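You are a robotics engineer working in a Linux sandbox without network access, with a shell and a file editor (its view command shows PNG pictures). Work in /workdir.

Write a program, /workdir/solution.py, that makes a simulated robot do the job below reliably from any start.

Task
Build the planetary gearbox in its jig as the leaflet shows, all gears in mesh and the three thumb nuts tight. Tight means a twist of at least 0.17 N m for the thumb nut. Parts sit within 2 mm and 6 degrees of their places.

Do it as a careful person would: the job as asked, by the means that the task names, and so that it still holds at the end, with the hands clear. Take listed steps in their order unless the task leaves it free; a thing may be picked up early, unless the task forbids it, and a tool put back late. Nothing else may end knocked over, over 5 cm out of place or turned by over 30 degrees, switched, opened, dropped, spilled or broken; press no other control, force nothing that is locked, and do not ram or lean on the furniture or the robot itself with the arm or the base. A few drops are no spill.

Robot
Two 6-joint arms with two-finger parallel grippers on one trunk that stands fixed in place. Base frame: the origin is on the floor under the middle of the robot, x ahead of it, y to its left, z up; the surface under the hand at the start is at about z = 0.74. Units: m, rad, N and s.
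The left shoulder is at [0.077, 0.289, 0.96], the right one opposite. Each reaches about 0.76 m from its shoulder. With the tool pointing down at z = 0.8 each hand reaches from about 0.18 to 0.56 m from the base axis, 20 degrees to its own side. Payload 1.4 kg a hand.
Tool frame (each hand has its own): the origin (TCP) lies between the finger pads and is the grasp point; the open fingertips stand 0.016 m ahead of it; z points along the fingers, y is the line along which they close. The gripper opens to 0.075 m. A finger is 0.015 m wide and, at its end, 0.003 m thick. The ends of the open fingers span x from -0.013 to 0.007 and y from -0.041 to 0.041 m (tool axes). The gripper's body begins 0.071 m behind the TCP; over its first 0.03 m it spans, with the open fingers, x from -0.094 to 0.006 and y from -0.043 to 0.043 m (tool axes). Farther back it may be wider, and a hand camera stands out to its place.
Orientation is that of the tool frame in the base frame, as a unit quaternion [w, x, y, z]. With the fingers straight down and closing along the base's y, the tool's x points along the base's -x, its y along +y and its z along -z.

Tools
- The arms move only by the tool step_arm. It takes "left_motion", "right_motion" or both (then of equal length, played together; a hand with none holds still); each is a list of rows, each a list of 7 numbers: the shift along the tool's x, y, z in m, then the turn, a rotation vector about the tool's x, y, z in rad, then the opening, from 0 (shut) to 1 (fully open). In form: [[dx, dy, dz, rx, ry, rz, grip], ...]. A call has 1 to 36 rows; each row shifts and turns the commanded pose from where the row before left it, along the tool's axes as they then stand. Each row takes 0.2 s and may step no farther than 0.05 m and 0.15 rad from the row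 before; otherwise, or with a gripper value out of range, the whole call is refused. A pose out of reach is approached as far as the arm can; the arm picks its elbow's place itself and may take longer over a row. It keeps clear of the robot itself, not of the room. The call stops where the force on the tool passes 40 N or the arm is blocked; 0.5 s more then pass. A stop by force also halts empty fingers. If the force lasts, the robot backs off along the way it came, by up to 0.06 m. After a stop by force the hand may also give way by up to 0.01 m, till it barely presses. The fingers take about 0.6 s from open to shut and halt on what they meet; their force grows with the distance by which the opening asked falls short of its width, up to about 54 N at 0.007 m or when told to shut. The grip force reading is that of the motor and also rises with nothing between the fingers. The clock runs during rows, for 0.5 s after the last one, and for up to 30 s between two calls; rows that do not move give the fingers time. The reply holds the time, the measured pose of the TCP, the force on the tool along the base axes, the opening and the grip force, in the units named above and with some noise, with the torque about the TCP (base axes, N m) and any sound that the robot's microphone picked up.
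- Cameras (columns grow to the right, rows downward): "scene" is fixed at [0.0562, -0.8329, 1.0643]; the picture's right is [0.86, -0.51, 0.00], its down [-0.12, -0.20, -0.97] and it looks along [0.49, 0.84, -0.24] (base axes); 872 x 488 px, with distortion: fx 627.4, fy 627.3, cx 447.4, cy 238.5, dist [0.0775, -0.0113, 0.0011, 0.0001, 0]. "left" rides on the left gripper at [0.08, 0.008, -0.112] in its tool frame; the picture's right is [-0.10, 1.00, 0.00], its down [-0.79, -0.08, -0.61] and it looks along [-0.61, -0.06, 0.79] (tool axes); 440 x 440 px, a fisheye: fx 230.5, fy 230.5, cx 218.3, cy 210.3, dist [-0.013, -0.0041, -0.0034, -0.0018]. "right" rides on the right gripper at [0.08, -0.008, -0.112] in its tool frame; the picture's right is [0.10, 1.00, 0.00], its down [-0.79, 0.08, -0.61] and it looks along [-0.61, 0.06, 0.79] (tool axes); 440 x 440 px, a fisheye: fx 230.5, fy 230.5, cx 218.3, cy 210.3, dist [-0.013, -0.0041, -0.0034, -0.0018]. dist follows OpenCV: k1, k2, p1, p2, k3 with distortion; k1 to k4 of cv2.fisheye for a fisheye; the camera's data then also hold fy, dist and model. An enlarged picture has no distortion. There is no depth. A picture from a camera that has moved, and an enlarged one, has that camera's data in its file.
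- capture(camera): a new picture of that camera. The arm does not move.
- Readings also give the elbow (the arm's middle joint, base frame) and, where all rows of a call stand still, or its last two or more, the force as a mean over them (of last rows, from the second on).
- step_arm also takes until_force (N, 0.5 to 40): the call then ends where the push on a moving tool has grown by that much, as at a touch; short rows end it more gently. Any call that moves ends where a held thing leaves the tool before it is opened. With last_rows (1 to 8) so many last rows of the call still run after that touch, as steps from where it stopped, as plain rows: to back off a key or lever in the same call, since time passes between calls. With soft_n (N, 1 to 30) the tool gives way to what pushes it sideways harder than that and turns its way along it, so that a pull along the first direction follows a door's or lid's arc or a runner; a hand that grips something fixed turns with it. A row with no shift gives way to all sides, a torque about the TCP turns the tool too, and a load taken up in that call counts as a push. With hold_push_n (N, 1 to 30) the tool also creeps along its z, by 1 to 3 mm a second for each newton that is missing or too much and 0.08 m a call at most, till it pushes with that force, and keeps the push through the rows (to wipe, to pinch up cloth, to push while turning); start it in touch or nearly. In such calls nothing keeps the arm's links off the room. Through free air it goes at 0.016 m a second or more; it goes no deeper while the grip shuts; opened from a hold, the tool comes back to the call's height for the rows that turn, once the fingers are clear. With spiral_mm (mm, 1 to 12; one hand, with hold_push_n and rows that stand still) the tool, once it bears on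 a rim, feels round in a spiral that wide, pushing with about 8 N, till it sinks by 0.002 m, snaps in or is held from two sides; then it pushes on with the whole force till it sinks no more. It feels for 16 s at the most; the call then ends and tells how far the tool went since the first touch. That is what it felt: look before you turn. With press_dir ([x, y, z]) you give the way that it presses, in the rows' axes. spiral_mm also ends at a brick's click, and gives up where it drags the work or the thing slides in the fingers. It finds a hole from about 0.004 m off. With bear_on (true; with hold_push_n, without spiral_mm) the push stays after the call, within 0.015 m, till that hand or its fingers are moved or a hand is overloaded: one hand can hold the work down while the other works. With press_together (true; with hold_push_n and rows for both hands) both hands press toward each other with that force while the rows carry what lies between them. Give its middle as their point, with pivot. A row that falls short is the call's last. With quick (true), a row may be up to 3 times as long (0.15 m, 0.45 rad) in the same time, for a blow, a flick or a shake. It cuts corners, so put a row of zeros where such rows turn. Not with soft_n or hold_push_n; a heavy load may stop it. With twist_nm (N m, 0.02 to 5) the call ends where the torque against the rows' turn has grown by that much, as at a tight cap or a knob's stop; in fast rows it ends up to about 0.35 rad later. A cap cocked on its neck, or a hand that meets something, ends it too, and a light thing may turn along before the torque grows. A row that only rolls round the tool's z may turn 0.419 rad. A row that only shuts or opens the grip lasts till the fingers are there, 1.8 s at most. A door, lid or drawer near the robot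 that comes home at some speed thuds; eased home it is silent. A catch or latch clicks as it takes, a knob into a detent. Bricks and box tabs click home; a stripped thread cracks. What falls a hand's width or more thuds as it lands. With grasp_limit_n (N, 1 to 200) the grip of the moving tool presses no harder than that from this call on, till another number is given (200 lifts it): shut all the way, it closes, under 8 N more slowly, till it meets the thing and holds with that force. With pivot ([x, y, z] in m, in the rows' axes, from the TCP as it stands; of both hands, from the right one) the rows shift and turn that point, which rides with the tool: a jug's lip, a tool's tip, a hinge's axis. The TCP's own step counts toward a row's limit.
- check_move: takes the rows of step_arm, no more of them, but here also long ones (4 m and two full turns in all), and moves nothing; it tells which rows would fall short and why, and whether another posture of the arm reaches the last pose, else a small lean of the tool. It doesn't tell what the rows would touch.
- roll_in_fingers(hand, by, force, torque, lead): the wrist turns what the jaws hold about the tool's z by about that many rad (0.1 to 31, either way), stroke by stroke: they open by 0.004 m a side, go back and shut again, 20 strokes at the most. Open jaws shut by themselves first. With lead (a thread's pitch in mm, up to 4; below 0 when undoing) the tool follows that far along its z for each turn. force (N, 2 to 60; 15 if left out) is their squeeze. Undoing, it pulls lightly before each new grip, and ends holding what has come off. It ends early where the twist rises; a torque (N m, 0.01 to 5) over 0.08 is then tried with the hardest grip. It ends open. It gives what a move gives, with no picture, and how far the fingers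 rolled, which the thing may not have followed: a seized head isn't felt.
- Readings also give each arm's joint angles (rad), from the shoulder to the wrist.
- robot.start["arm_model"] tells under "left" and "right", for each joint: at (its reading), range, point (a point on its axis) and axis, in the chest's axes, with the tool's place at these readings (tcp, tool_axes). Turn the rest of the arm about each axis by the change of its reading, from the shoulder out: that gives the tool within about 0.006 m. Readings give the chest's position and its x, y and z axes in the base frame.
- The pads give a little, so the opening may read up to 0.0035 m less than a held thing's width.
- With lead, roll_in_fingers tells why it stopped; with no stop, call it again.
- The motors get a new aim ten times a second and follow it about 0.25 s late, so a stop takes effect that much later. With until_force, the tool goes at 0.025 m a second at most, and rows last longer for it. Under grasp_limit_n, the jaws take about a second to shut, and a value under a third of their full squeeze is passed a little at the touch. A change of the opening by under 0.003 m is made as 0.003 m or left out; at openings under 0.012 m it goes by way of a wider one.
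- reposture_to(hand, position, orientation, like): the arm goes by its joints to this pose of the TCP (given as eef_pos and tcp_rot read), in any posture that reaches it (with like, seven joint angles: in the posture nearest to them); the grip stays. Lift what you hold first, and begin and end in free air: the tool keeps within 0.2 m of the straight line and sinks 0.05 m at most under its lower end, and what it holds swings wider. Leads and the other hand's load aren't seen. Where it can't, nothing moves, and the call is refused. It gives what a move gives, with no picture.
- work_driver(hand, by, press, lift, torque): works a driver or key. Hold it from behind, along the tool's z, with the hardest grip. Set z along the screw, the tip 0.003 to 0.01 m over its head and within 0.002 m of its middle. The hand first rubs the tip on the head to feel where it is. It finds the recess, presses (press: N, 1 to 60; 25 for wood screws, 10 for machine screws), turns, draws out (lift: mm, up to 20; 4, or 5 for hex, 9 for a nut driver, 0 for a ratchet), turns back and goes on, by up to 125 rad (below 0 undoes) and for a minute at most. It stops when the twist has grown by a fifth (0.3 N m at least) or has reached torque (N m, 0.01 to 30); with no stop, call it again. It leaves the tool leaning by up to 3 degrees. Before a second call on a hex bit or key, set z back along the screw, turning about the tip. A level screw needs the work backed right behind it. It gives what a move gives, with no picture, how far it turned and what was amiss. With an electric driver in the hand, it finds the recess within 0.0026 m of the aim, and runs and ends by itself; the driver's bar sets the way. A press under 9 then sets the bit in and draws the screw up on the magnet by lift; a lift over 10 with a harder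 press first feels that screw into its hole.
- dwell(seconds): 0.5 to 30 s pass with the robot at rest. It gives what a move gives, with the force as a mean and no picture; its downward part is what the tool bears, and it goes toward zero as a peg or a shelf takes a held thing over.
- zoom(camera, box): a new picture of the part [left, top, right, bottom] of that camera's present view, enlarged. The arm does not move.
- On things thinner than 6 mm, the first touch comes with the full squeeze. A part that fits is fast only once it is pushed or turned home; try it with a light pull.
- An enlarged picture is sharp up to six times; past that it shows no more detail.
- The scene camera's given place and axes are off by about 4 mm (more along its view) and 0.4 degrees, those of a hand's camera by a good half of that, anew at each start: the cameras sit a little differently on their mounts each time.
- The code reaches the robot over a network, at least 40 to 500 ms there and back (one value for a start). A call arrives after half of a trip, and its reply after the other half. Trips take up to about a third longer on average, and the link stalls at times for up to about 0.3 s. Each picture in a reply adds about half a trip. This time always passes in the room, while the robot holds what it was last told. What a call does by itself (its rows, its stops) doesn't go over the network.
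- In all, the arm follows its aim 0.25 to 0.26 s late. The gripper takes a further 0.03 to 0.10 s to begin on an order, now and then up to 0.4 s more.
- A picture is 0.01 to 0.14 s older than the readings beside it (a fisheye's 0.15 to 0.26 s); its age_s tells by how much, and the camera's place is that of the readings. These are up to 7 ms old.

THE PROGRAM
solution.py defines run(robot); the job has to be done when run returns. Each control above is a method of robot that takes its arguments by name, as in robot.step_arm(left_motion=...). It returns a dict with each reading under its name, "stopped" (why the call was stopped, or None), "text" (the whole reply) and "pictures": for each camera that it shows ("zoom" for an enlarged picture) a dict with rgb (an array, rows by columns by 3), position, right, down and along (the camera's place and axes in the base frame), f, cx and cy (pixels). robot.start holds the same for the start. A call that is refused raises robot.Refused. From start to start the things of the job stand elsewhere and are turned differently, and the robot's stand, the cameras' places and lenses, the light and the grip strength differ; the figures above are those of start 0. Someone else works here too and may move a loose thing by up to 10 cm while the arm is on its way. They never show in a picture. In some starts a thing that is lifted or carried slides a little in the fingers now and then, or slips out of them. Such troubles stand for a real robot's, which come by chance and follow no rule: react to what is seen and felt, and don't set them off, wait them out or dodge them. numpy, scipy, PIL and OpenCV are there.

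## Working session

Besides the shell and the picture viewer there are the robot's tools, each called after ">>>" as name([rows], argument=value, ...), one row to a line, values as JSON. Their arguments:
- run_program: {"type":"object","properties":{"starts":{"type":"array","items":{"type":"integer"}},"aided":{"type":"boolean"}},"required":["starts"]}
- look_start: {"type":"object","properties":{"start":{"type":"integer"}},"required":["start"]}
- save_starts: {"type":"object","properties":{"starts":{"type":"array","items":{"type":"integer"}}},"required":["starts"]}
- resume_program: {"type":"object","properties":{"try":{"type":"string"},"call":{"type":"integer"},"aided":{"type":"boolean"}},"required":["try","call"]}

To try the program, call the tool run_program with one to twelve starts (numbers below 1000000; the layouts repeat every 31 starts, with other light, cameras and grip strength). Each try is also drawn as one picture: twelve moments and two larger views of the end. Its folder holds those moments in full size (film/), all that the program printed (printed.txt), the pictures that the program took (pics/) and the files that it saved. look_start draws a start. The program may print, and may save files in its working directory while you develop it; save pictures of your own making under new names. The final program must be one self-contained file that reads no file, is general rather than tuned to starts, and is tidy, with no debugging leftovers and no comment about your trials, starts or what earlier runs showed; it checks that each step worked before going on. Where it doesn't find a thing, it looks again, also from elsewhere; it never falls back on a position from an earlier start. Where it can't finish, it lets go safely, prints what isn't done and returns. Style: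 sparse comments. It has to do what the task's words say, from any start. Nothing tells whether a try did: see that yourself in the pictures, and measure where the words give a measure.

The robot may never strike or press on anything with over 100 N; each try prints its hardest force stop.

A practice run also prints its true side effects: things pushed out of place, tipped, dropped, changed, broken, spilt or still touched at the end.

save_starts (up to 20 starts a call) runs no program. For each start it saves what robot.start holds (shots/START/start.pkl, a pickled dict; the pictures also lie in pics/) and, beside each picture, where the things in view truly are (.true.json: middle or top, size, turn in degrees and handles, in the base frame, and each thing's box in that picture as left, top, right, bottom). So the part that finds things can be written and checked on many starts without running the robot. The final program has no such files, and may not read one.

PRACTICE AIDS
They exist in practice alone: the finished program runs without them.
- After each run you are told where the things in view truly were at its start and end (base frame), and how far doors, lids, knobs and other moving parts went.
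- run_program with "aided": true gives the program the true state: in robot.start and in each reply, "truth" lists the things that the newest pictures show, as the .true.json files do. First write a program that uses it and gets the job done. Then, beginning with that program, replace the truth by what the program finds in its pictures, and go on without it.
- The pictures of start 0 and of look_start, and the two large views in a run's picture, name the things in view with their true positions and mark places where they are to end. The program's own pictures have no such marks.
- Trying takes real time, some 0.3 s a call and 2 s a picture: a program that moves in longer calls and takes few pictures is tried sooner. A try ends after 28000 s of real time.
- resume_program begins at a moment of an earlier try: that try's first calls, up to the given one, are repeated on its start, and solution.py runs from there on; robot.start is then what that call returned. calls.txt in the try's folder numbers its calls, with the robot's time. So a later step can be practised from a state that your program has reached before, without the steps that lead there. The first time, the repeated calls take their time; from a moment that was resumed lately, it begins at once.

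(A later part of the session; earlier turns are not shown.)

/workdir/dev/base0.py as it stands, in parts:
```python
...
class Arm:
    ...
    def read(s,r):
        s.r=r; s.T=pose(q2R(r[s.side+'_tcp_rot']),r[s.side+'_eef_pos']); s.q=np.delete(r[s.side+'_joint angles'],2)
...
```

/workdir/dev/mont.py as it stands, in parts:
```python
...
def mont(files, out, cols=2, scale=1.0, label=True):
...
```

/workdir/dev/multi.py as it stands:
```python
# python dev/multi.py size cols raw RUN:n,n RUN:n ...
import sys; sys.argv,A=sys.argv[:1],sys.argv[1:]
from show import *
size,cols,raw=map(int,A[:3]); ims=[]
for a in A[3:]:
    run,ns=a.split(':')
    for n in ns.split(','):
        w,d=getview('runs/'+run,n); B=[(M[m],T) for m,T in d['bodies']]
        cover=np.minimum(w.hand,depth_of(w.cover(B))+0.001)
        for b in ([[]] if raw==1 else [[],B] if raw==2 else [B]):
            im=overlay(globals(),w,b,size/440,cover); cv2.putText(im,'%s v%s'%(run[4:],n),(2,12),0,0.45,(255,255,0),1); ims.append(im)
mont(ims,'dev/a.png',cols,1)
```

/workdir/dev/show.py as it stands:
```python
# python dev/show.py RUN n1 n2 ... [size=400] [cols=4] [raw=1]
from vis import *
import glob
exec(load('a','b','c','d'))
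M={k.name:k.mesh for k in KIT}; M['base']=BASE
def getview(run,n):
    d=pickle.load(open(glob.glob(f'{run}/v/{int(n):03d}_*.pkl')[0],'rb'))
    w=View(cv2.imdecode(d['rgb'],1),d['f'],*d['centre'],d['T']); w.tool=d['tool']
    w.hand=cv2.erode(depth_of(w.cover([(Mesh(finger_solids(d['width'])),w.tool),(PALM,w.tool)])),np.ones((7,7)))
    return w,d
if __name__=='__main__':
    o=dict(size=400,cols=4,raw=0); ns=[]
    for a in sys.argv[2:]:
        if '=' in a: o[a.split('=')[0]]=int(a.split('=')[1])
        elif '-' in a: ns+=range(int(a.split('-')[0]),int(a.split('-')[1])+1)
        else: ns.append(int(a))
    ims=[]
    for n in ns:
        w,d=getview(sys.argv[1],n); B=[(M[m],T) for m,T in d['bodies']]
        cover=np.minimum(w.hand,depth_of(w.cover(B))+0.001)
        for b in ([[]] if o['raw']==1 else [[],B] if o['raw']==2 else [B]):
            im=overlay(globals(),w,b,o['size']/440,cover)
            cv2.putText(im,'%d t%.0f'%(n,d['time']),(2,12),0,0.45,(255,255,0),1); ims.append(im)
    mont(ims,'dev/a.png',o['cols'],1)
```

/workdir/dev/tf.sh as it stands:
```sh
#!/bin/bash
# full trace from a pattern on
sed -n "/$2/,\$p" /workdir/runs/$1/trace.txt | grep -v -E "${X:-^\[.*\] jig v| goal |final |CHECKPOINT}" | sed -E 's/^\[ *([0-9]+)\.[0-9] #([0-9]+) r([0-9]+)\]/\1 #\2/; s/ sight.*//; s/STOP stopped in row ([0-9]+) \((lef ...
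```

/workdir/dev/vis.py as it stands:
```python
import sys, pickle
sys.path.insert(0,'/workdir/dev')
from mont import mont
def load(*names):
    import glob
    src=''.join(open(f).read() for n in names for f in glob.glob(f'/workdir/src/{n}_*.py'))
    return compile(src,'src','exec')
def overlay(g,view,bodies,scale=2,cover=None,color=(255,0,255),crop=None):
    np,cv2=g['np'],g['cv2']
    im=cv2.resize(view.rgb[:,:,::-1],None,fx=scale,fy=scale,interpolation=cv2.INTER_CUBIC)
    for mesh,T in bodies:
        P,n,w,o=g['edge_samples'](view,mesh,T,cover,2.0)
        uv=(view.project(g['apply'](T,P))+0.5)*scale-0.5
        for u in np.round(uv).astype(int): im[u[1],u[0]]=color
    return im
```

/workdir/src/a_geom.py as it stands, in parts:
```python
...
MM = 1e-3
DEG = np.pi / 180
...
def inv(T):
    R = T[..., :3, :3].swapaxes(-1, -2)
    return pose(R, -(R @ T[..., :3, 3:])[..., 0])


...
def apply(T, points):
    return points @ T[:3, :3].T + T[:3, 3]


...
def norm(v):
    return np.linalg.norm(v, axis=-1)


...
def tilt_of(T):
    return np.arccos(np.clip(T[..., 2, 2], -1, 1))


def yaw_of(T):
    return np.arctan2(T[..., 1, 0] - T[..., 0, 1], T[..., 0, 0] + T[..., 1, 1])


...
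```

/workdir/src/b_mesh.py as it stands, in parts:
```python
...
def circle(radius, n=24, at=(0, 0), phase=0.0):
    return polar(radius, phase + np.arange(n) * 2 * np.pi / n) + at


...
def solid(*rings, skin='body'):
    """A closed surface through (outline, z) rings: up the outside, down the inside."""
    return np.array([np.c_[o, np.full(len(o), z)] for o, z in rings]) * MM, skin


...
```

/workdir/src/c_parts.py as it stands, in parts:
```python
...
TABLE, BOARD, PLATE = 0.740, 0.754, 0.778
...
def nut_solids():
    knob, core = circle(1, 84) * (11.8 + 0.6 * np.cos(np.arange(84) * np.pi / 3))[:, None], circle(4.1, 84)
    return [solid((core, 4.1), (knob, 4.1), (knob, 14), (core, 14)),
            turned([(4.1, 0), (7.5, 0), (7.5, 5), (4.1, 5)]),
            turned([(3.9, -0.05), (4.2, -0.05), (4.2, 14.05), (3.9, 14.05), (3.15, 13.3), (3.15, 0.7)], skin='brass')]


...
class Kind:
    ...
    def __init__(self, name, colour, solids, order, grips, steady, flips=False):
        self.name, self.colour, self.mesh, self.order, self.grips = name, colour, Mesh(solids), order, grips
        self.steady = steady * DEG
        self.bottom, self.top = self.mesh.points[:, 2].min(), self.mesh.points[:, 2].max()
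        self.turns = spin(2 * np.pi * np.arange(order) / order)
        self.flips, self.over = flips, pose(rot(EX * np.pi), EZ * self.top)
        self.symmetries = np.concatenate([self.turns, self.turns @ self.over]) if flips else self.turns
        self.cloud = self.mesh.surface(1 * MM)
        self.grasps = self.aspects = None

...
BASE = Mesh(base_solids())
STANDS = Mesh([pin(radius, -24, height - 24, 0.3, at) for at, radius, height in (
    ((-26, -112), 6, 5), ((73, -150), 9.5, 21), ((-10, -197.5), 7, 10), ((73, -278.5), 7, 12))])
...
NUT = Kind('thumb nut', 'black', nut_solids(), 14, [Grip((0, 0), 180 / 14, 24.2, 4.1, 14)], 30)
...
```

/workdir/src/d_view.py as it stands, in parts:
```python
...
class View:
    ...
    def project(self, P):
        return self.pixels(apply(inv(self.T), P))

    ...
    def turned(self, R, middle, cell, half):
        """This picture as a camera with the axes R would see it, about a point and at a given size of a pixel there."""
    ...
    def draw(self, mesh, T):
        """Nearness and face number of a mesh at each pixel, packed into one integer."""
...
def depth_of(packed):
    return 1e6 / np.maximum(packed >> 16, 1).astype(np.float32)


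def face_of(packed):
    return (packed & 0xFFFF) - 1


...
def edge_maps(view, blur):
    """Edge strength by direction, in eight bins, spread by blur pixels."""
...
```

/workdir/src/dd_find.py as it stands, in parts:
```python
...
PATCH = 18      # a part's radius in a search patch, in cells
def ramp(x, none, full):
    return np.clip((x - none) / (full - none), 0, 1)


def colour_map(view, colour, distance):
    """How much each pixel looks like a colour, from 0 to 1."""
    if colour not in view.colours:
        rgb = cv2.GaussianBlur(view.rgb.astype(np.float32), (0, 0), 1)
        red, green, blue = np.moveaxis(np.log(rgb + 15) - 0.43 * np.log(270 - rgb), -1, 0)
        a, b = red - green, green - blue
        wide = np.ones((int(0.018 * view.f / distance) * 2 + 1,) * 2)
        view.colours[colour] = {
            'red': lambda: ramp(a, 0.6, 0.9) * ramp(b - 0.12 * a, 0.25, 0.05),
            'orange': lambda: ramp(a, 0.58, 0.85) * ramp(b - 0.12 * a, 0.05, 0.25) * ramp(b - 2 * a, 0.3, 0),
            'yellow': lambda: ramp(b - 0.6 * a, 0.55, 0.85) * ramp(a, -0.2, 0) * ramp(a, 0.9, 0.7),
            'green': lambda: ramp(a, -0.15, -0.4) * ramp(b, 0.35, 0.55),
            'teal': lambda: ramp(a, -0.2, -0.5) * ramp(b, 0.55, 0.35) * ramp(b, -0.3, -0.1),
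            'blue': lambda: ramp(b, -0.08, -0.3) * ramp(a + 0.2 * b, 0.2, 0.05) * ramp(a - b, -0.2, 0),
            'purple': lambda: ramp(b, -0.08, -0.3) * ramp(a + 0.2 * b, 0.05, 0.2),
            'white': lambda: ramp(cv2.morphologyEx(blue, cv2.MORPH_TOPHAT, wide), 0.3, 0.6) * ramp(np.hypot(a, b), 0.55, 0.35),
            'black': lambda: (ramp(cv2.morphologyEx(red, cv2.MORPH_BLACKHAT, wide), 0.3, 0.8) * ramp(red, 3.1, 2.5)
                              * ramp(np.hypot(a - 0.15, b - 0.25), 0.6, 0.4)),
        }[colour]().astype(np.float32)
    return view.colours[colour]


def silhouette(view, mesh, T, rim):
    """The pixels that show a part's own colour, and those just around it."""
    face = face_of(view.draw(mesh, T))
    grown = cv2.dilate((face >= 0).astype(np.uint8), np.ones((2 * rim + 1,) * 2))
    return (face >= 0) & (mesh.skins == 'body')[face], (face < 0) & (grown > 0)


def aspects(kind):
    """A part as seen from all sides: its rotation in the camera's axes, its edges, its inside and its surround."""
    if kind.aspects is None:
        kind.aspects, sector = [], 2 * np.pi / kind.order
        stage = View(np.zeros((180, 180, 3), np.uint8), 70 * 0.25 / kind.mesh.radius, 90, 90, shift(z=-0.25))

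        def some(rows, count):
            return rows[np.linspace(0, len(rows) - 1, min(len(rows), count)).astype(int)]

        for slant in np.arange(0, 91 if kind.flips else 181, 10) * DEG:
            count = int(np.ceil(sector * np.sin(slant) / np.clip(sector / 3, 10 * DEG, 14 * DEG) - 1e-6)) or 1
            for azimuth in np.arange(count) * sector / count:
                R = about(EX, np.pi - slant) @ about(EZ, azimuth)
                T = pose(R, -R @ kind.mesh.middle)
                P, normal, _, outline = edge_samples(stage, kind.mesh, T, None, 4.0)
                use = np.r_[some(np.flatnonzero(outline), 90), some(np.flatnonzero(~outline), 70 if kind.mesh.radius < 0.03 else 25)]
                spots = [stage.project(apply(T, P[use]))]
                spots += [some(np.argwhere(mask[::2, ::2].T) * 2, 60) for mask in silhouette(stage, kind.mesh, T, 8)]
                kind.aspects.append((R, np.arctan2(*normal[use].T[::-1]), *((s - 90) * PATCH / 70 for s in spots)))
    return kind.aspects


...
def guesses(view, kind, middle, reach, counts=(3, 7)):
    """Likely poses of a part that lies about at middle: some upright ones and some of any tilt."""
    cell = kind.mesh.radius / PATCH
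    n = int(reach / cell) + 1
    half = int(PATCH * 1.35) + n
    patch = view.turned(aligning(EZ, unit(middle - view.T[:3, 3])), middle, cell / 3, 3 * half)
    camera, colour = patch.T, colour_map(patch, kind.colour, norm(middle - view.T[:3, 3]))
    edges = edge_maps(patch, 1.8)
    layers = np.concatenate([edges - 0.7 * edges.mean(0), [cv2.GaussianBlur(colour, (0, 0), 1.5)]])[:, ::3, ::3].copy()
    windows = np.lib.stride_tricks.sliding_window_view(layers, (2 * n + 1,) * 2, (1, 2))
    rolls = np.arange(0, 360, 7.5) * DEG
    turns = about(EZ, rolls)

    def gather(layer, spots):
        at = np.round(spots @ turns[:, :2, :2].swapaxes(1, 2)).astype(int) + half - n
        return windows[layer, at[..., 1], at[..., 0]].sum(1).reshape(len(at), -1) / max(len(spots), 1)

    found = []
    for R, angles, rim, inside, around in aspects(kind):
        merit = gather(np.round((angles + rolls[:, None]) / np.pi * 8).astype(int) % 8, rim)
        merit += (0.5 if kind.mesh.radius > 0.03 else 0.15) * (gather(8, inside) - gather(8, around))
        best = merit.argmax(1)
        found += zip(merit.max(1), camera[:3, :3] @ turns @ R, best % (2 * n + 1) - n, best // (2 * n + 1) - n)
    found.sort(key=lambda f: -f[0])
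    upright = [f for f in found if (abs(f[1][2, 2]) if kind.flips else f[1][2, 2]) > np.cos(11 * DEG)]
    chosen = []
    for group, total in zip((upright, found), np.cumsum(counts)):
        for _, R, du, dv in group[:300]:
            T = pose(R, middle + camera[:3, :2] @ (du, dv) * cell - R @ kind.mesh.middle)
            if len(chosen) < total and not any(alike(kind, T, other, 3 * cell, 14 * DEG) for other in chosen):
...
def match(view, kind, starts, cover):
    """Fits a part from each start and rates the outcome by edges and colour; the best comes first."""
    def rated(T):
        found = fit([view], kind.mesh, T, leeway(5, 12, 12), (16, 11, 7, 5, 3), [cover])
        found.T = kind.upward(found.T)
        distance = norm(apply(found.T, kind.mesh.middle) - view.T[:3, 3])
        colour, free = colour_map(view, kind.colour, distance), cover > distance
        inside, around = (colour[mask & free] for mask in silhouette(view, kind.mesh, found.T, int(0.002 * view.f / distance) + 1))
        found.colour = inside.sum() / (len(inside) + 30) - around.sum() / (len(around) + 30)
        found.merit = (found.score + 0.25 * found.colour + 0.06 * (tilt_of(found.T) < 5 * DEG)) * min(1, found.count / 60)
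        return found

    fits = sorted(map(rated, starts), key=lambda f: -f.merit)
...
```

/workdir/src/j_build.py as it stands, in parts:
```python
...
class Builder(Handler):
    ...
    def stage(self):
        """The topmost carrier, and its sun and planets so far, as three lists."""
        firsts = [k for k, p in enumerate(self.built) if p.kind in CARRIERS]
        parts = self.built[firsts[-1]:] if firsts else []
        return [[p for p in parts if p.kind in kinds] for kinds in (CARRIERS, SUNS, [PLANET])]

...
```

View /workdir/dev/a.png

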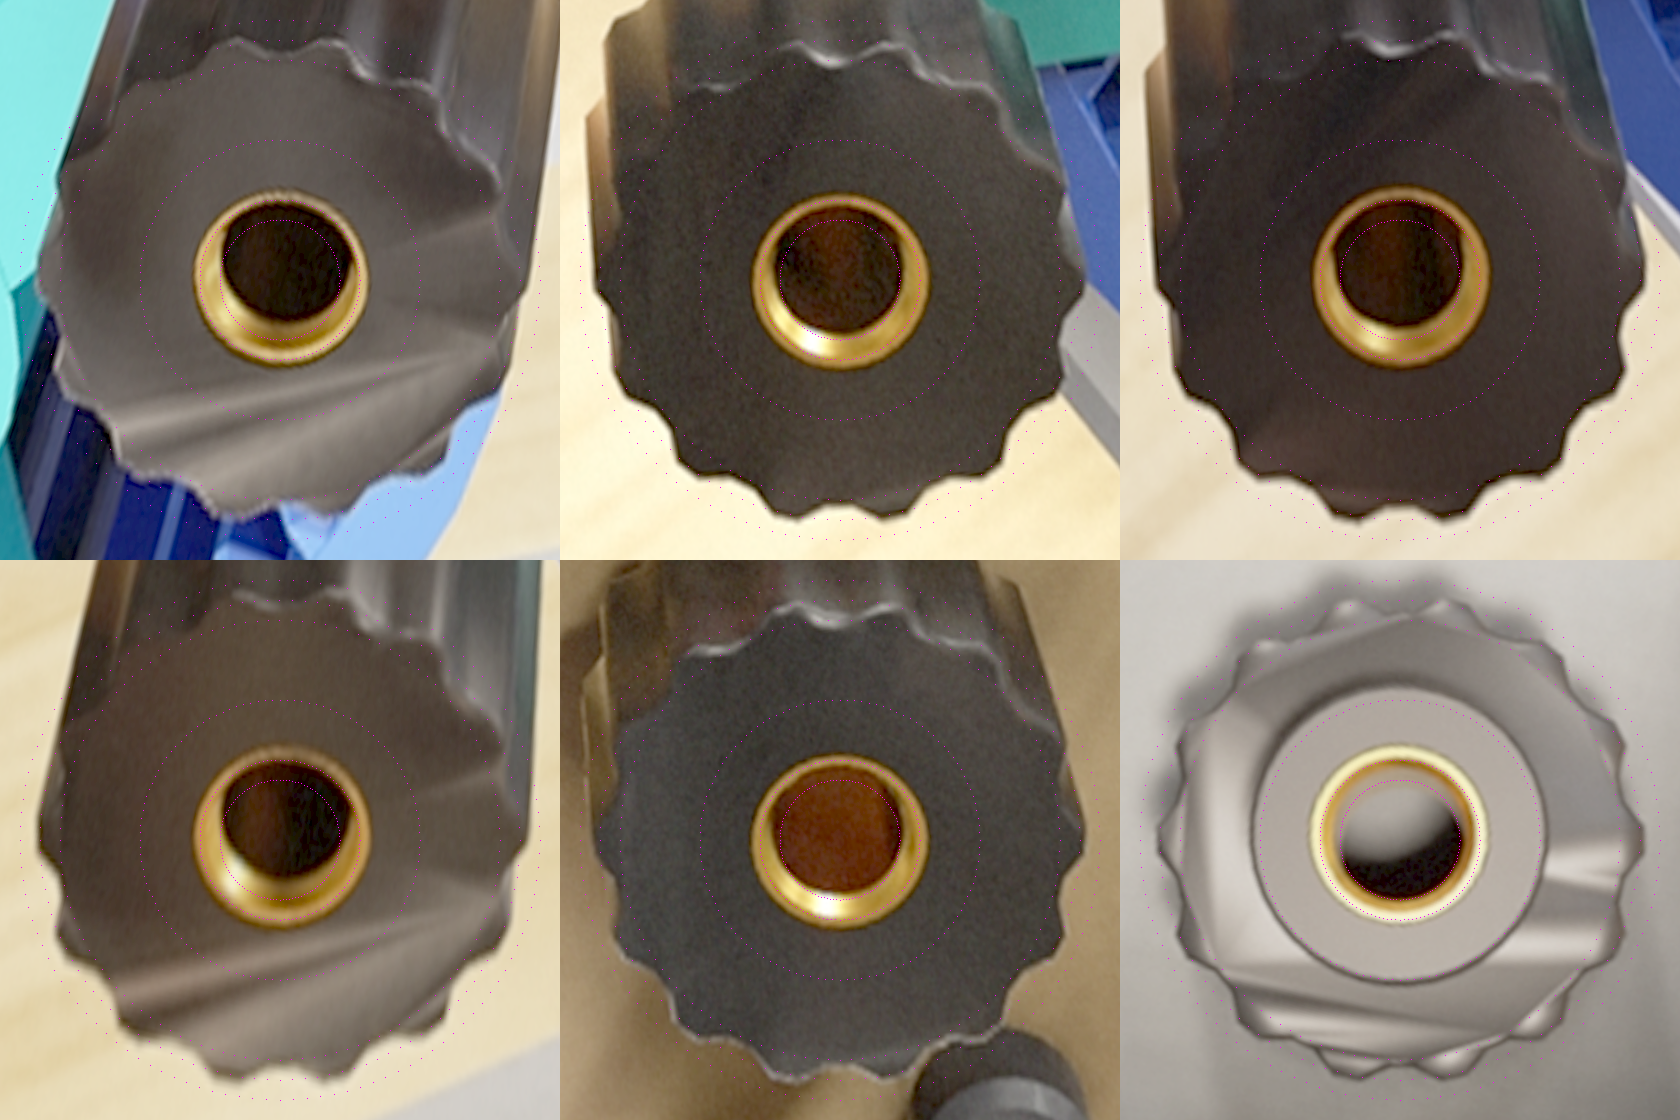

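```bash
cd /workdir; cp -r src src_016; python - <<'E'
import re
def sub(f,a,b):
    s=open(f).read(); assert s.count(a)==1,(f,a,s.count(a)); open(f,'w').write(s.replace(a,b))
sub('src/c_parts.py','''    knob, core = circle(1, 84) * (11.8 + 0.6 * np.cos(np.arange(84) * np.pi / 3))[:, None], circle(4.1, 84)
    return [solid((core, 4.1), (knob, 4.1), (knob, 14), (core, 14)),
            turned([(4.1, 0), (7.5, 0), (7.5, 5), (4.1, 5)]),
            turned([(3.9, -0.05), (4.2, -0.05), (4.2, 14.05), (3.9, 14.05), (3.15, 13.3), (3.15, 0.7)], skin='brass')]
''','''    knob, core = circle(1, 84) * (11.92 + 0.58 * np.cos(np.arange(84) * np.pi / 3))[:, None], circle(4.3, 84)
    return [solid((core, 4.1), (knob, 4.1), (knob, 14), (core, 14)),
            turned([(4.3, 0), (7.3, 0), (7.3, 5), (4.3, 5)]),
            turned([(3.9, -0.05), (4.4, -0.05), (4.4, 14.05), (3.9, 14.05), (3.2, 13.3), (3.2, 0.7)], skin='brass'),
            turned([(3.15, 0.9), (3.5, 0.9), (3.5, 13.1), (3.15, 13.1)], skin='steel')]
''')
sub('src/c_parts.py','''        self.steady = steady * DEG
''','''        self.steady = steady * DEG
        self.colours = {skin: shade for skin, shade in (('body', colour), ('brass', 'brass')) if skin in self.mesh.skins}
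''')
sub('src/dd_find.py','''            'black': lambda:''','''            'brass': lambda: ramp(b, 0.35, 0.8),
            'black': lambda:''')
sub('src/dd_find.py','''def silhouette(view, mesh, T, rim):
    """The pixels that show a part's own colour, and those just around it."""
    face = face_of(view.draw(mesh, T))
    grown = cv2.dilate((face >= 0).astype(np.uint8), np.ones((2 * rim + 1,) * 2))
    return (face >= 0) & (mesh.skins == 'body')[face], (face < 0) & (grown > 0)
''','''def patches(view, kind, T, rim):
    """For each colour of a part: the pixels that show it, and those just around that should not."""
    face = face_of(view.draw(kind.mesh, T))
    for skin in kind.colours:
        own = (face >= 0) & (kind.mesh.skins == skin)[face]
        source, other = (face >= 0, face < 0) if skin == 'body' else (own, (face >= 0) & (kind.mesh.skins == 'body')[face])
        yield own, other & (cv2.dilate(source.astype(np.uint8), np.ones((2 * rim + 1,) * 2)) > 0)
''')
sub('src/dd_find.py','''                spots = [stage.project(apply(T, P[use]))]
                spots += [some(np.argwhere(mask[::2, ::2].T) * 2, 60) for mask in silhouette(stage, kind.mesh, T, 8)]
                kind.aspects.append((R, np.arctan2(*normal[use].T[::-1]), *((s - 90) * PATCH / 70 for s in spots)))
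''','''                spots = [[(some(np.argwhere(mask[::2, ::2].T) * 2, 60) - 90) * PATCH / 70 for mask in masks]
                         for masks in patches(stage, kind, T, 8)]
                rim = (stage.project(apply(T, P[use])) - 90) * PATCH / 70
                kind.aspects.append((R, np.arctan2(*normal[use].T[::-1]), rim, spots))
''')
sub('src/dd_find.py','''    camera, colour = patch.T, colour_map(patch, kind.colour, norm(middle - view.T[:3, 3]))
    edges = edge_maps(patch, 1.8)
    layers = np.concatenate([edges - 0.7 * edges.mean(0), [cv2.GaussianBlur(colour, (0, 0), 1.5)]])[:, ::3, ::3].copy()
''','''    camera, edges = patch.T, edge_maps(patch, 1.8)
    colours = [cv2.GaussianBlur(colour_map(patch, c, norm(middle - camera[:3, 3])), (0, 0), 1.5) for c in kind.colours.values()]
    layers = np.concatenate([edges - 0.7 * edges.mean(0), colours])[:, ::3, ::3].copy()
''')
sub('src/dd_find.py','''    for R, angles, rim, inside, around in aspects(kind):
        merit = gather(np.round((angles + rolls[:, None]) / np.pi * 8).astype(int) % 8, rim)
        merit += (0.5 if kind.mesh.radius > 0.03 else 0.15) * (gather(8, inside) - gather(8, around))
''','''    for R, angles, rim, spots in aspects(kind):
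        merit = gather(np.round((angles + rolls[:, None]) / np.pi * 8).astype(int) % 8, rim)
        for layer, (inside, around) in enumerate(spots, 8):
            weight = (0.5 if kind.mesh.radius > 0.03 else 0.15) * min(len(inside) / 20, 1)
            merit += weight * (gather(layer, inside) - gather(layer, around))
''')
sub('src/dd_find.py','''        colour, free = colour_map(view, kind.colour, distance), cover > distance
        inside, around = (colour[mask & free] for mask in silhouette(view, kind.mesh, found.T, int(0.002 * view.f / distance) + 1))
        found.colour = inside.sum() / (len(inside) + 30) - around.sum() / (len(around) + 30)
        found.merit = (found.score + 0.25 * found.colour + 0.06 * (tilt_of(found.T) < 5 * DEG)) * min(1, found.count / 60)
        return found
''','''        found.colour = 0.0
        for colour, masks in zip(kind.colours.values(), patches(view, kind, found.T, int(0.002 * view.f / distance) + 1)):
            inside, around = (colour_map(view, colour, distance)[mask & (cover > distance)] for mask in masks)
            found.colour = max(found.colour, inside.sum() / (len(inside) + 30) - around.sum() / (len(around) + 30))
        level = min(tilt_of(found.T), np.pi - tilt_of(found.T) if kind is NUT else np.pi) < 5 * DEG
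        found.merit = (found.score + 0.25 * found.colour + 0.06 * level) * min(1, found.count / 60)
        return found
''')
E
cat > dev/t37.py <<'E'
import sys; A=sys.argv[1:]; sys.argv=sys.argv[:1]
from show import *
exec(load('dd'))
import time
ims=[];k=0
for f in sorted(glob.glob('runs/01[016]_*/v/*_id_thumb_nut.pkl')):
    run=f.split('/v/')[0]; n=int(f.split('/')[-1][:3])
    if run[5:8]=='011': continue
    k+=1
    if k%2!=int(A[0]): continue
    w,d=getview(run,n); T0=d['bodies'][0][1]; mid=apply(T0,NUT.mesh.middle)
    cover=np.minimum(w.hand,depth_of(w.cover([(BASE,d['jig'])]+[(M[m],d['jig']@T) for m,T in d.get('built',[])])))
    ray=w.ray((220,220)); mid=w.T[:3,3]+ray*norm(mid-w.T[:3,3])
    F=match(w,NUT,guesses(w,NUT,mid,0.014),cover)
    pickle.dump((run,n,d['ok'],T0,[(f.T,f.score,f.count,f.colour,f.merit) for f in F]),open('/tmp/nut_%03d.pkl'%k,'wb'))
E
rm -f /tmp/nut_*; time (OMP_NUM_THREADS=1 python dev/t37.py 0 & OMP_NUM_THREADS=1 python dev/t37.py 1; wait); ls /tmp/nut_* | wc -l
```

```text
220
real	2m34.180s
user	3m11.201s
sys	0m18.793s
```

```bash
cd /workdir; cat > dev/t38.py <<'E'
import sys; A=sys.argv[1:]; sys.argv=sys.argv[:1]
from show import *
ims=[]; same=0
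for f in sorted(glob.glob('/tmp/nut_*.pkl')):
    run,n,ok,T0,F=pickle.load(open(f,'rb'))
    T,s,c,col,m=F[0]
    ev=lambda x:(x[1]+0.25*x[3]-0.35)*x[2]
    E=max(F,key=ev)
    acc=s>0.4 and col>0.1 and m>0.6
    if ok and acc and T[:3,2]@T0[:3,2]>0.99 and E[0][:3,2]@T[:3,2]>0.99: same+=1; continue
    if not ok and not acc and s<0.36 and len(A): continue
    w,d=getview(run,n)
    im=overlay(globals(),w,[(NUT.mesh,T)],1,w.hand)
    c0=w.project(apply(T,NUT.mesh.middle)); r=int(min(220,0.026*w.f/norm(T[:3,3]-w.T[:3,3]))); c0=np.clip(c0,r,440-r).astype(int)
    im=cv2.resize(im[c0[1]-r:c0[1]+r,c0[0]-r:c0[0]+r],(180,180),interpolation=cv2.INTER_AREA)
    for i,t in enumerate(['%s/%s %d o%d t%.0f'%(run[6:8],run[14:],n,ok,tilt_of(T0)/DEG),'t%.0f s%.2f c%.2f n%d'%(tilt_of(T)/DEG,s,col,c),'E t%.0f s%.2f n%d'%(tilt_of(E[0])/DEG,E[1],E[2])]):
        cv2.putText(im,t,(2,[12,160,174][i]),0,0.42,(0,0,0),3); cv2.putText(im,t,(2,[12,160,174][i]),0,0.42,(0,255,0) if acc else (0,200,255),1)
    ims.append(im)
print(same,len(ims)); mont(ims[:80],'dev/a.png',10,1)
E
OMP_NUM_THREADS=1 python dev/t38.py 1
```

```text
99 86
```

View /workdir/dev/a.png

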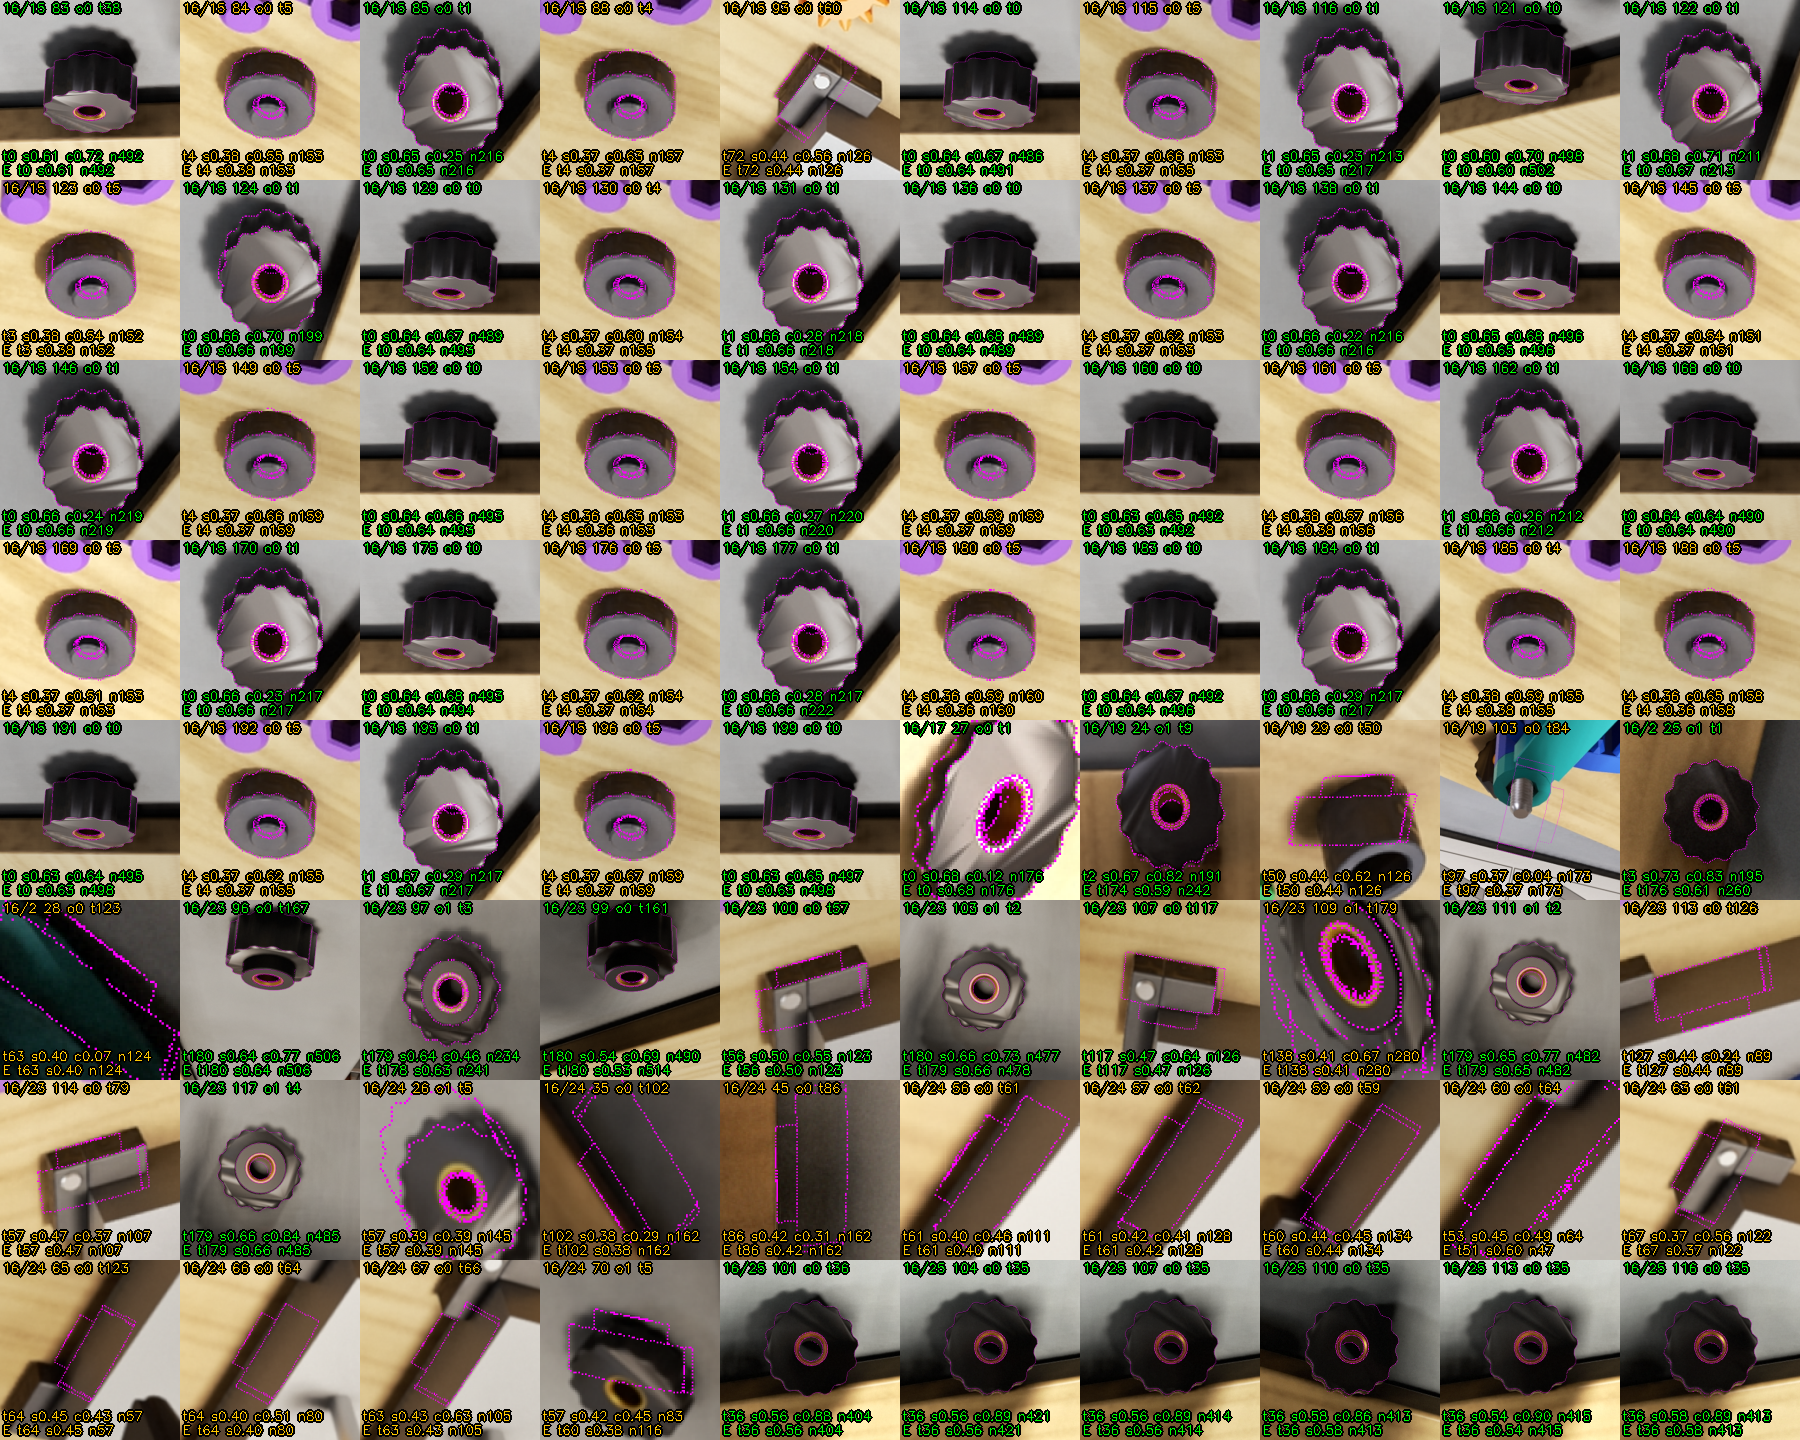

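```bash
cd /workdir; cat > dev/t39.py <<'E'
import sys; sys.argv=sys.argv[:1]
from show import *
np.set_printoptions(precision=1,suppress=True,linewidth=200)
seen=set()
for f in sorted(glob.glob('runs/*/state_s.pkl'),reverse=True):
    s=int(f.split('start')[1].split('/')[0])
    if s in seen: continue
    seen.add(s); S=pickle.load(open(f,'rb')); o=[]
    for n,T in S['loose']:
        J=inv(S['jig'])@T
        if n in('spider','middle carrier','output carrier','bearing'): o.append('%s %s t%.0f'%(n[:3],J[:3,3]*1e3,tilt_of(J)/DEG))
    print(s,S['jig'][:2,3]*1e3,'%.0f'%(yaw_of(S['jig'])/DEG),*o)
E
OMP_NUM_THREADS=1 python dev/t39.py; cat > dev/t40.py <<'E'
import sys; sys.argv=sys.argv[:1]
from show import *
ims=[]
for run in ('016_start2','016_start24','016_start9'):
    f=sorted(glob.glob('runs/%s/v/*_scan.pkl'%run))
    best=None
    for g in glob.glob('runs/%s/v/*_scan.pkl'%run):
        w,d=getview('runs/'+run,g.split('/')[-1][:3])
        P=apply(d['jig'],np.array([[0.03,-0.22,-0.02]])); uv=w.project(P)[0]; c=norm(uv-220)-d['time']*0.15
        if best is None or c<best[0]: best=(c,w,d)
    _,w,d=best
    ims.append(overlay(globals(),w,[(STANDS,d['jig'])],1.3))
mont(ims,'dev/a.png',3,1)
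E
OMP_NUM_THREADS=1 python dev/t40.py; ls runs/016_start2/film | tail -3
```

```text
9 [586.1 -74.2] 0 spi [  59.6 -282.9  -13.3] t0 mid [ -16.2 -197.8  -14.3] t0 out [ 104.2 -111.1   -8.5] t55 bea [-133.5   66.6  -24.8] t3
8 [531.1  26.6] 1 spi [  61.1 -281.5  -12.3] t0 mid [ -14.4 -196.2  -13.8] t1 out [ 121.  -160.7   -3.6] t0 bea [ -24.5 -111.8  -24.8] t3
5 [580.6  28.4] 1 spi [  61.7 -281.3  -12.9] t1 bea [-119.3 -179.4  -24.5] t2 mid [ -14.5 -196.5  -14. ] t1 out [  99.  -132.2   -4.6] t0
26 [579.   28.3] 1 spi [  61.5 -281.3  -12.2] t0 mid [ -13.6 -196.3  -14.7] t0 out [  76.  -150.1   -3. ] t0 bea [-29.2 188.9 -25.1] t1
25 [447.4 -66.1] 2 spi [  59.4 -282.3  -14.5] t0 mid [ -16.2 -197.2  -15.5] t0 out [ 111.8 -132.6   -8.3] t56 bea [-124.1  -24.6  -24.9] t2
24 [535.8 -26. ] 0 spi [  60.8 -285.4  -12.5] t0 mid [ -15.  -200.3  -11.9] t1 out [ 103.7 -132.1   -8.7] t56 bea [-140.1  -74.7  -26.6] t47
23 [575.3 -28.1] 1 spi [  59.1 -284.5  -12.9] t1 bea [ -47.6 -268.7  -25.5] t1 mid [ -16.4 -199.4  -13.3] t1 out [  72.9 -151.7   -3.7] t0
2 [445.2  21. ] -0 spi [  62.1 -283.8  -12.3] t0 bea [ -30.4 -290.6  -25.3] t1 mid [ -13.3 -198.7  -13.1] t1 out [  73.3 -149.    -3.3] t0
19 [529.2 -76.8] 1 spi [  58.1 -284.5  -14.3] t0 mid [ -16.6 -199.1  -16.1] t0 out [ 108.7 -169.4   -4.9] t0 bea [ -24.4 -112.6  -25.7] t2
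17 [ 435.7 -127.4] -0 spi [  61.6 -281.6  -12.1] t1 mid [ -14.  -196.3  -13.8] t1 out [  85.4 -110.    -3.6] t0 bea [-133.1 -107.2  -24.9] t3
15 [591.5   9.9] -1 spi [  61.5 -281.7  -13. ] t0 mid [ -13.2 -196.7  -15.5] t0 out [130.5 -41.  -16.3] t2 bea [-91.  138.  -25.2] t0
0 [487.2 -41.3] -1 spi [  59.5 -284.   -13.6] t1 bea [-127.8 -280.8  -23.9] t2 mid [ -16.  -199.1  -13.7] t1 out [131.  -71.4  -4.4] t0
09_455s.png
10_626s.png
11_733s.png
```

View /workdir/dev/a.png

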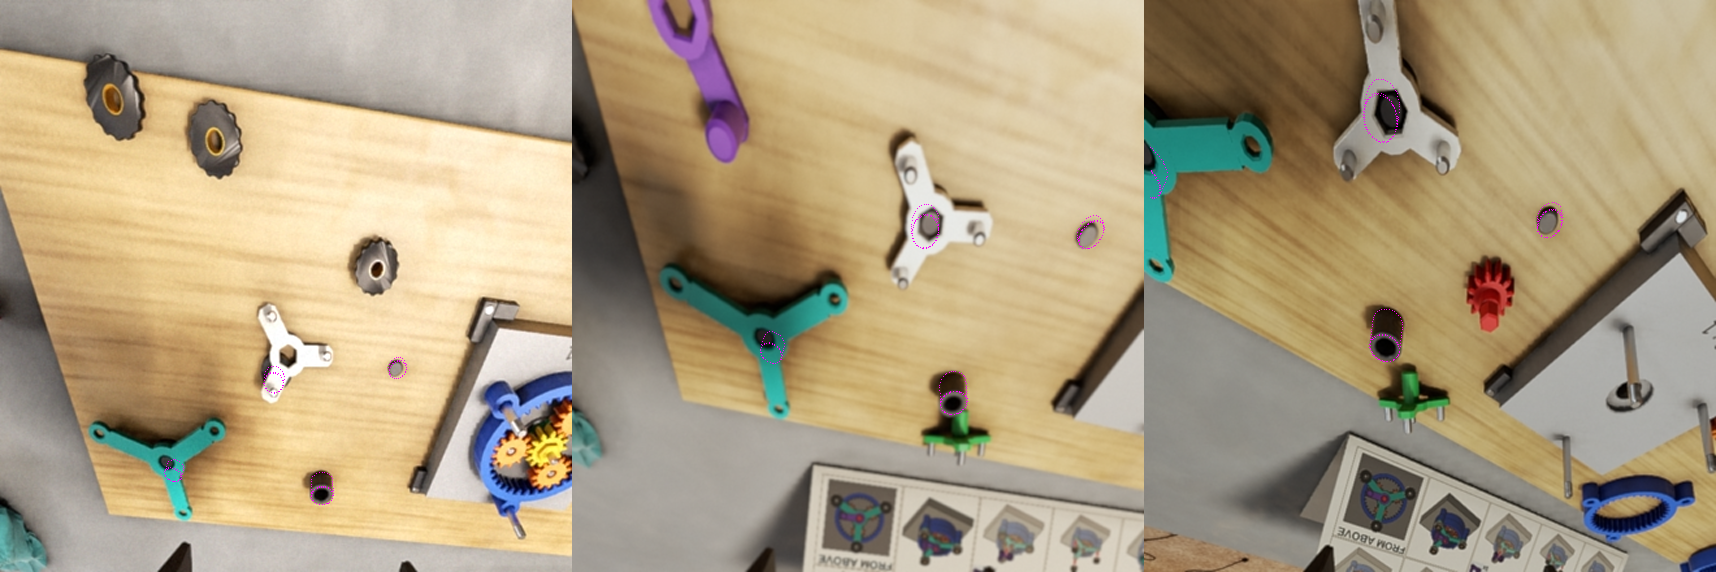

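```bash
cd /workdir; dev/tf.sh 016_start8 "STEP 1 " 14; dev/tf.sh 016_start5 "STEP 1 " 10; OMP_NUM_THREADS=1 python dev/multi.py 440 4 0 016_start8:$(grep -E "output carrier" runs/016_start8/trace.txt | grep -oE " v[0-9]+" | tr -d ' v' | head -4 | paste -sd,)
```

```text
130 #92 === STEP 1 output carrier
130 #92 PICK output carrier right lean 35 in part 35 tilt 0 w 12.00 slack 0.60
133 #94 identify v51 output carrier OK edge 0.63 col 0.93 n 427 tilt 0 [119.9 -159.5 3.3] low 756.4
138 #97  lower [-1.1 -0.1 14.7 0.2 0.1 -0.1] -> [1.5 1.3 -0.7 0.3 -0.4 0.1] F [-2.5 -0.3 0.2]
143 #101  NOT PICKED width 22.0 [-1.0 0.1 25.2 0.0 0.0 -0.2] [0.8 0.5 -0.7]
143 #101 PICK output carrier right lean 35 in part 35 tilt 0 w 12.00 slack 0.61
144 #103 identify v52 output carrier no edge 0.20 col 0.72 n 330 tilt 89 [138.1 -177.5 -4.3] low 753.8
144 #103 TROUBLE the output carrier is not where it was thought to be
147 #106 identify v53 output carrier OK edge 0.63 col 0.93 n 308 tilt 92 [159.6 -164.3 -19.2] low 740.4
147 #106 scan v54 [119.8 -159.6 -18.5]
147 #106 TROUBLE the output carrier is not where it was thought to be
150 #109 identify v55 output carrier OK edge 0.64 col 0.95 n 317 tilt 92 [159.8 -167.6 -19.3] low 740.3
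150 #109 scan v56 [159.6 -164.3 -18.6]
150 #109 TROUBLE the output carrier is not where it was thought to be
129 #93 === STEP 1 output carrier
129 #93 PICK output carrier right lean 42 in part 42 tilt 0 w 47.60 slack 0.46
140 #96 identify v51 output carrier OK edge 0.56 col 0.85 n 452 tilt 0 [100.5 -131.1 2.1] low 754.6
144 #99  lower [-0.3 0.4 20.1 0.2 0.2 0.2] -> [-0.6 0.5 0.1 0.2 0.2 0.3] F [-0.1 -0.8 1.0]
146 #100  picked width 45.7 [1.4 0.7 0.4 0.3 -0.4 0.0] [4.7 1.1 1.8]
150 #102 held v52 output carrier edge 0.49 width 45.7 change [-5.4 -1.1 3.8 5.0 -0.8 6.0]
155 #106  lower [-0.5 0.2 24.4 -0.2 -0.1 0.4] -> [0.5 0.5 -0.1 -0.1 -0.3 0.3] F [0.8 -0.5 1.0]
155 #106  release tilt 0 lean 42
158 #109 identify v55 output carrier OK edge 0.61 col 0.95 n 323 tilt 0 [-0.4 -0.2 7.5] low 761.1
158 #109 PLACED output carrier [-0.4 -0.1 0.2 0.1 -0.1 0.1]
```

View /workdir/dev/a.png

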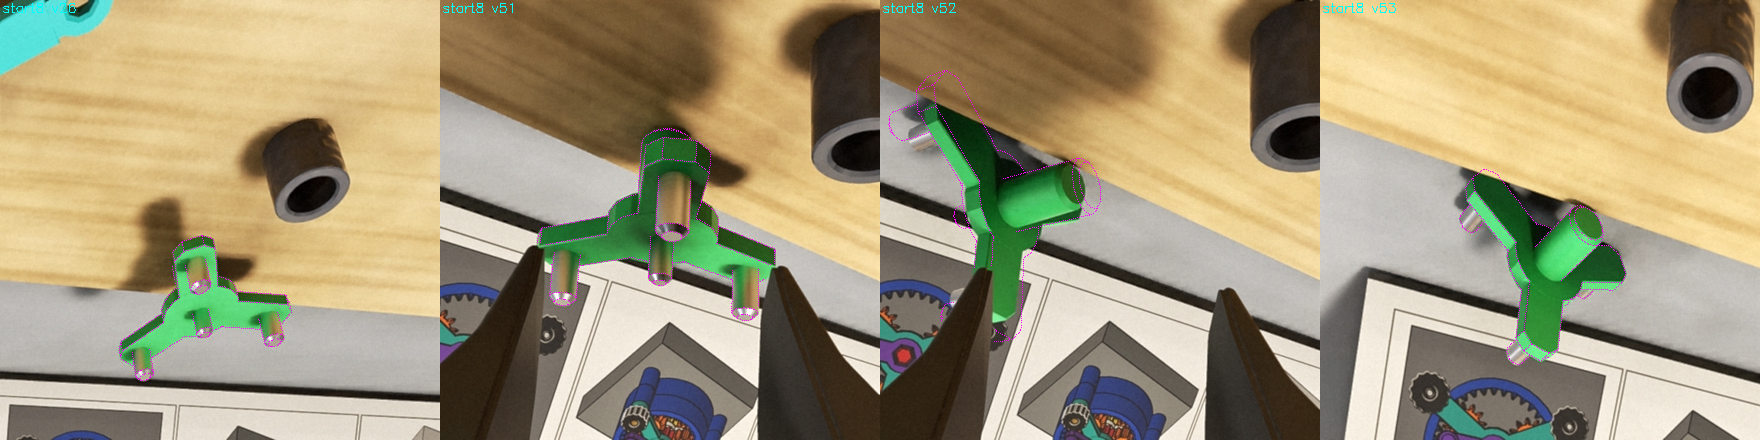

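```bash
cd /workdir; cat > dev/t41.py <<'E'
import sys; sys.argv=sys.argv[:1]
from show import *
ims=[]
for run in ('016_start8','016_start15','016_start2','016_start9','016_start25','016_start0'):
    acc=np.zeros((500,1000,3),np.uint8); best=np.zeros((500,1000))
    for g in sorted(glob.glob('runs/%s/v/*_scan.pkl'%run))[:8]:
        w,d=getview('runs/'+run,g.split('/')[-1][:3])
        v,u=np.meshgrid(0.5-np.arange(1000)*MM,0.26-np.arange(500)*MM)
        P=apply(d['jig'],np.dstack([u,v,0*u+TABLE-PLATE])); uv=w.project(P).astype(np.float32)
        ok=w.inside(uv)&(cv2.remap(w.hand,uv,None,cv2.INTER_NEAREST)>1); q=ok/norm(P-w.T[:3,3])**2*(1.0/(1+norm(uv-220)/200))
        m=q>best; best[m]=q[m]; acc[m]=cv2.remap(w.rgb[...,::-1],uv,None,cv2.INTER_LINEAR)[m]
    for uu in (160,180,200): acc[260-uu,::3]=(255,0,255)
    for vv in (-270,270): acc[:120:3,500-vv]=(255,0,255)
    ims.append(cv2.resize(acc,(900,450)))
mont(ims,'dev/a.png',2,1)
E
OMP_NUM_THREADS=1 python dev/t41.py
```

```text
(no output)
```

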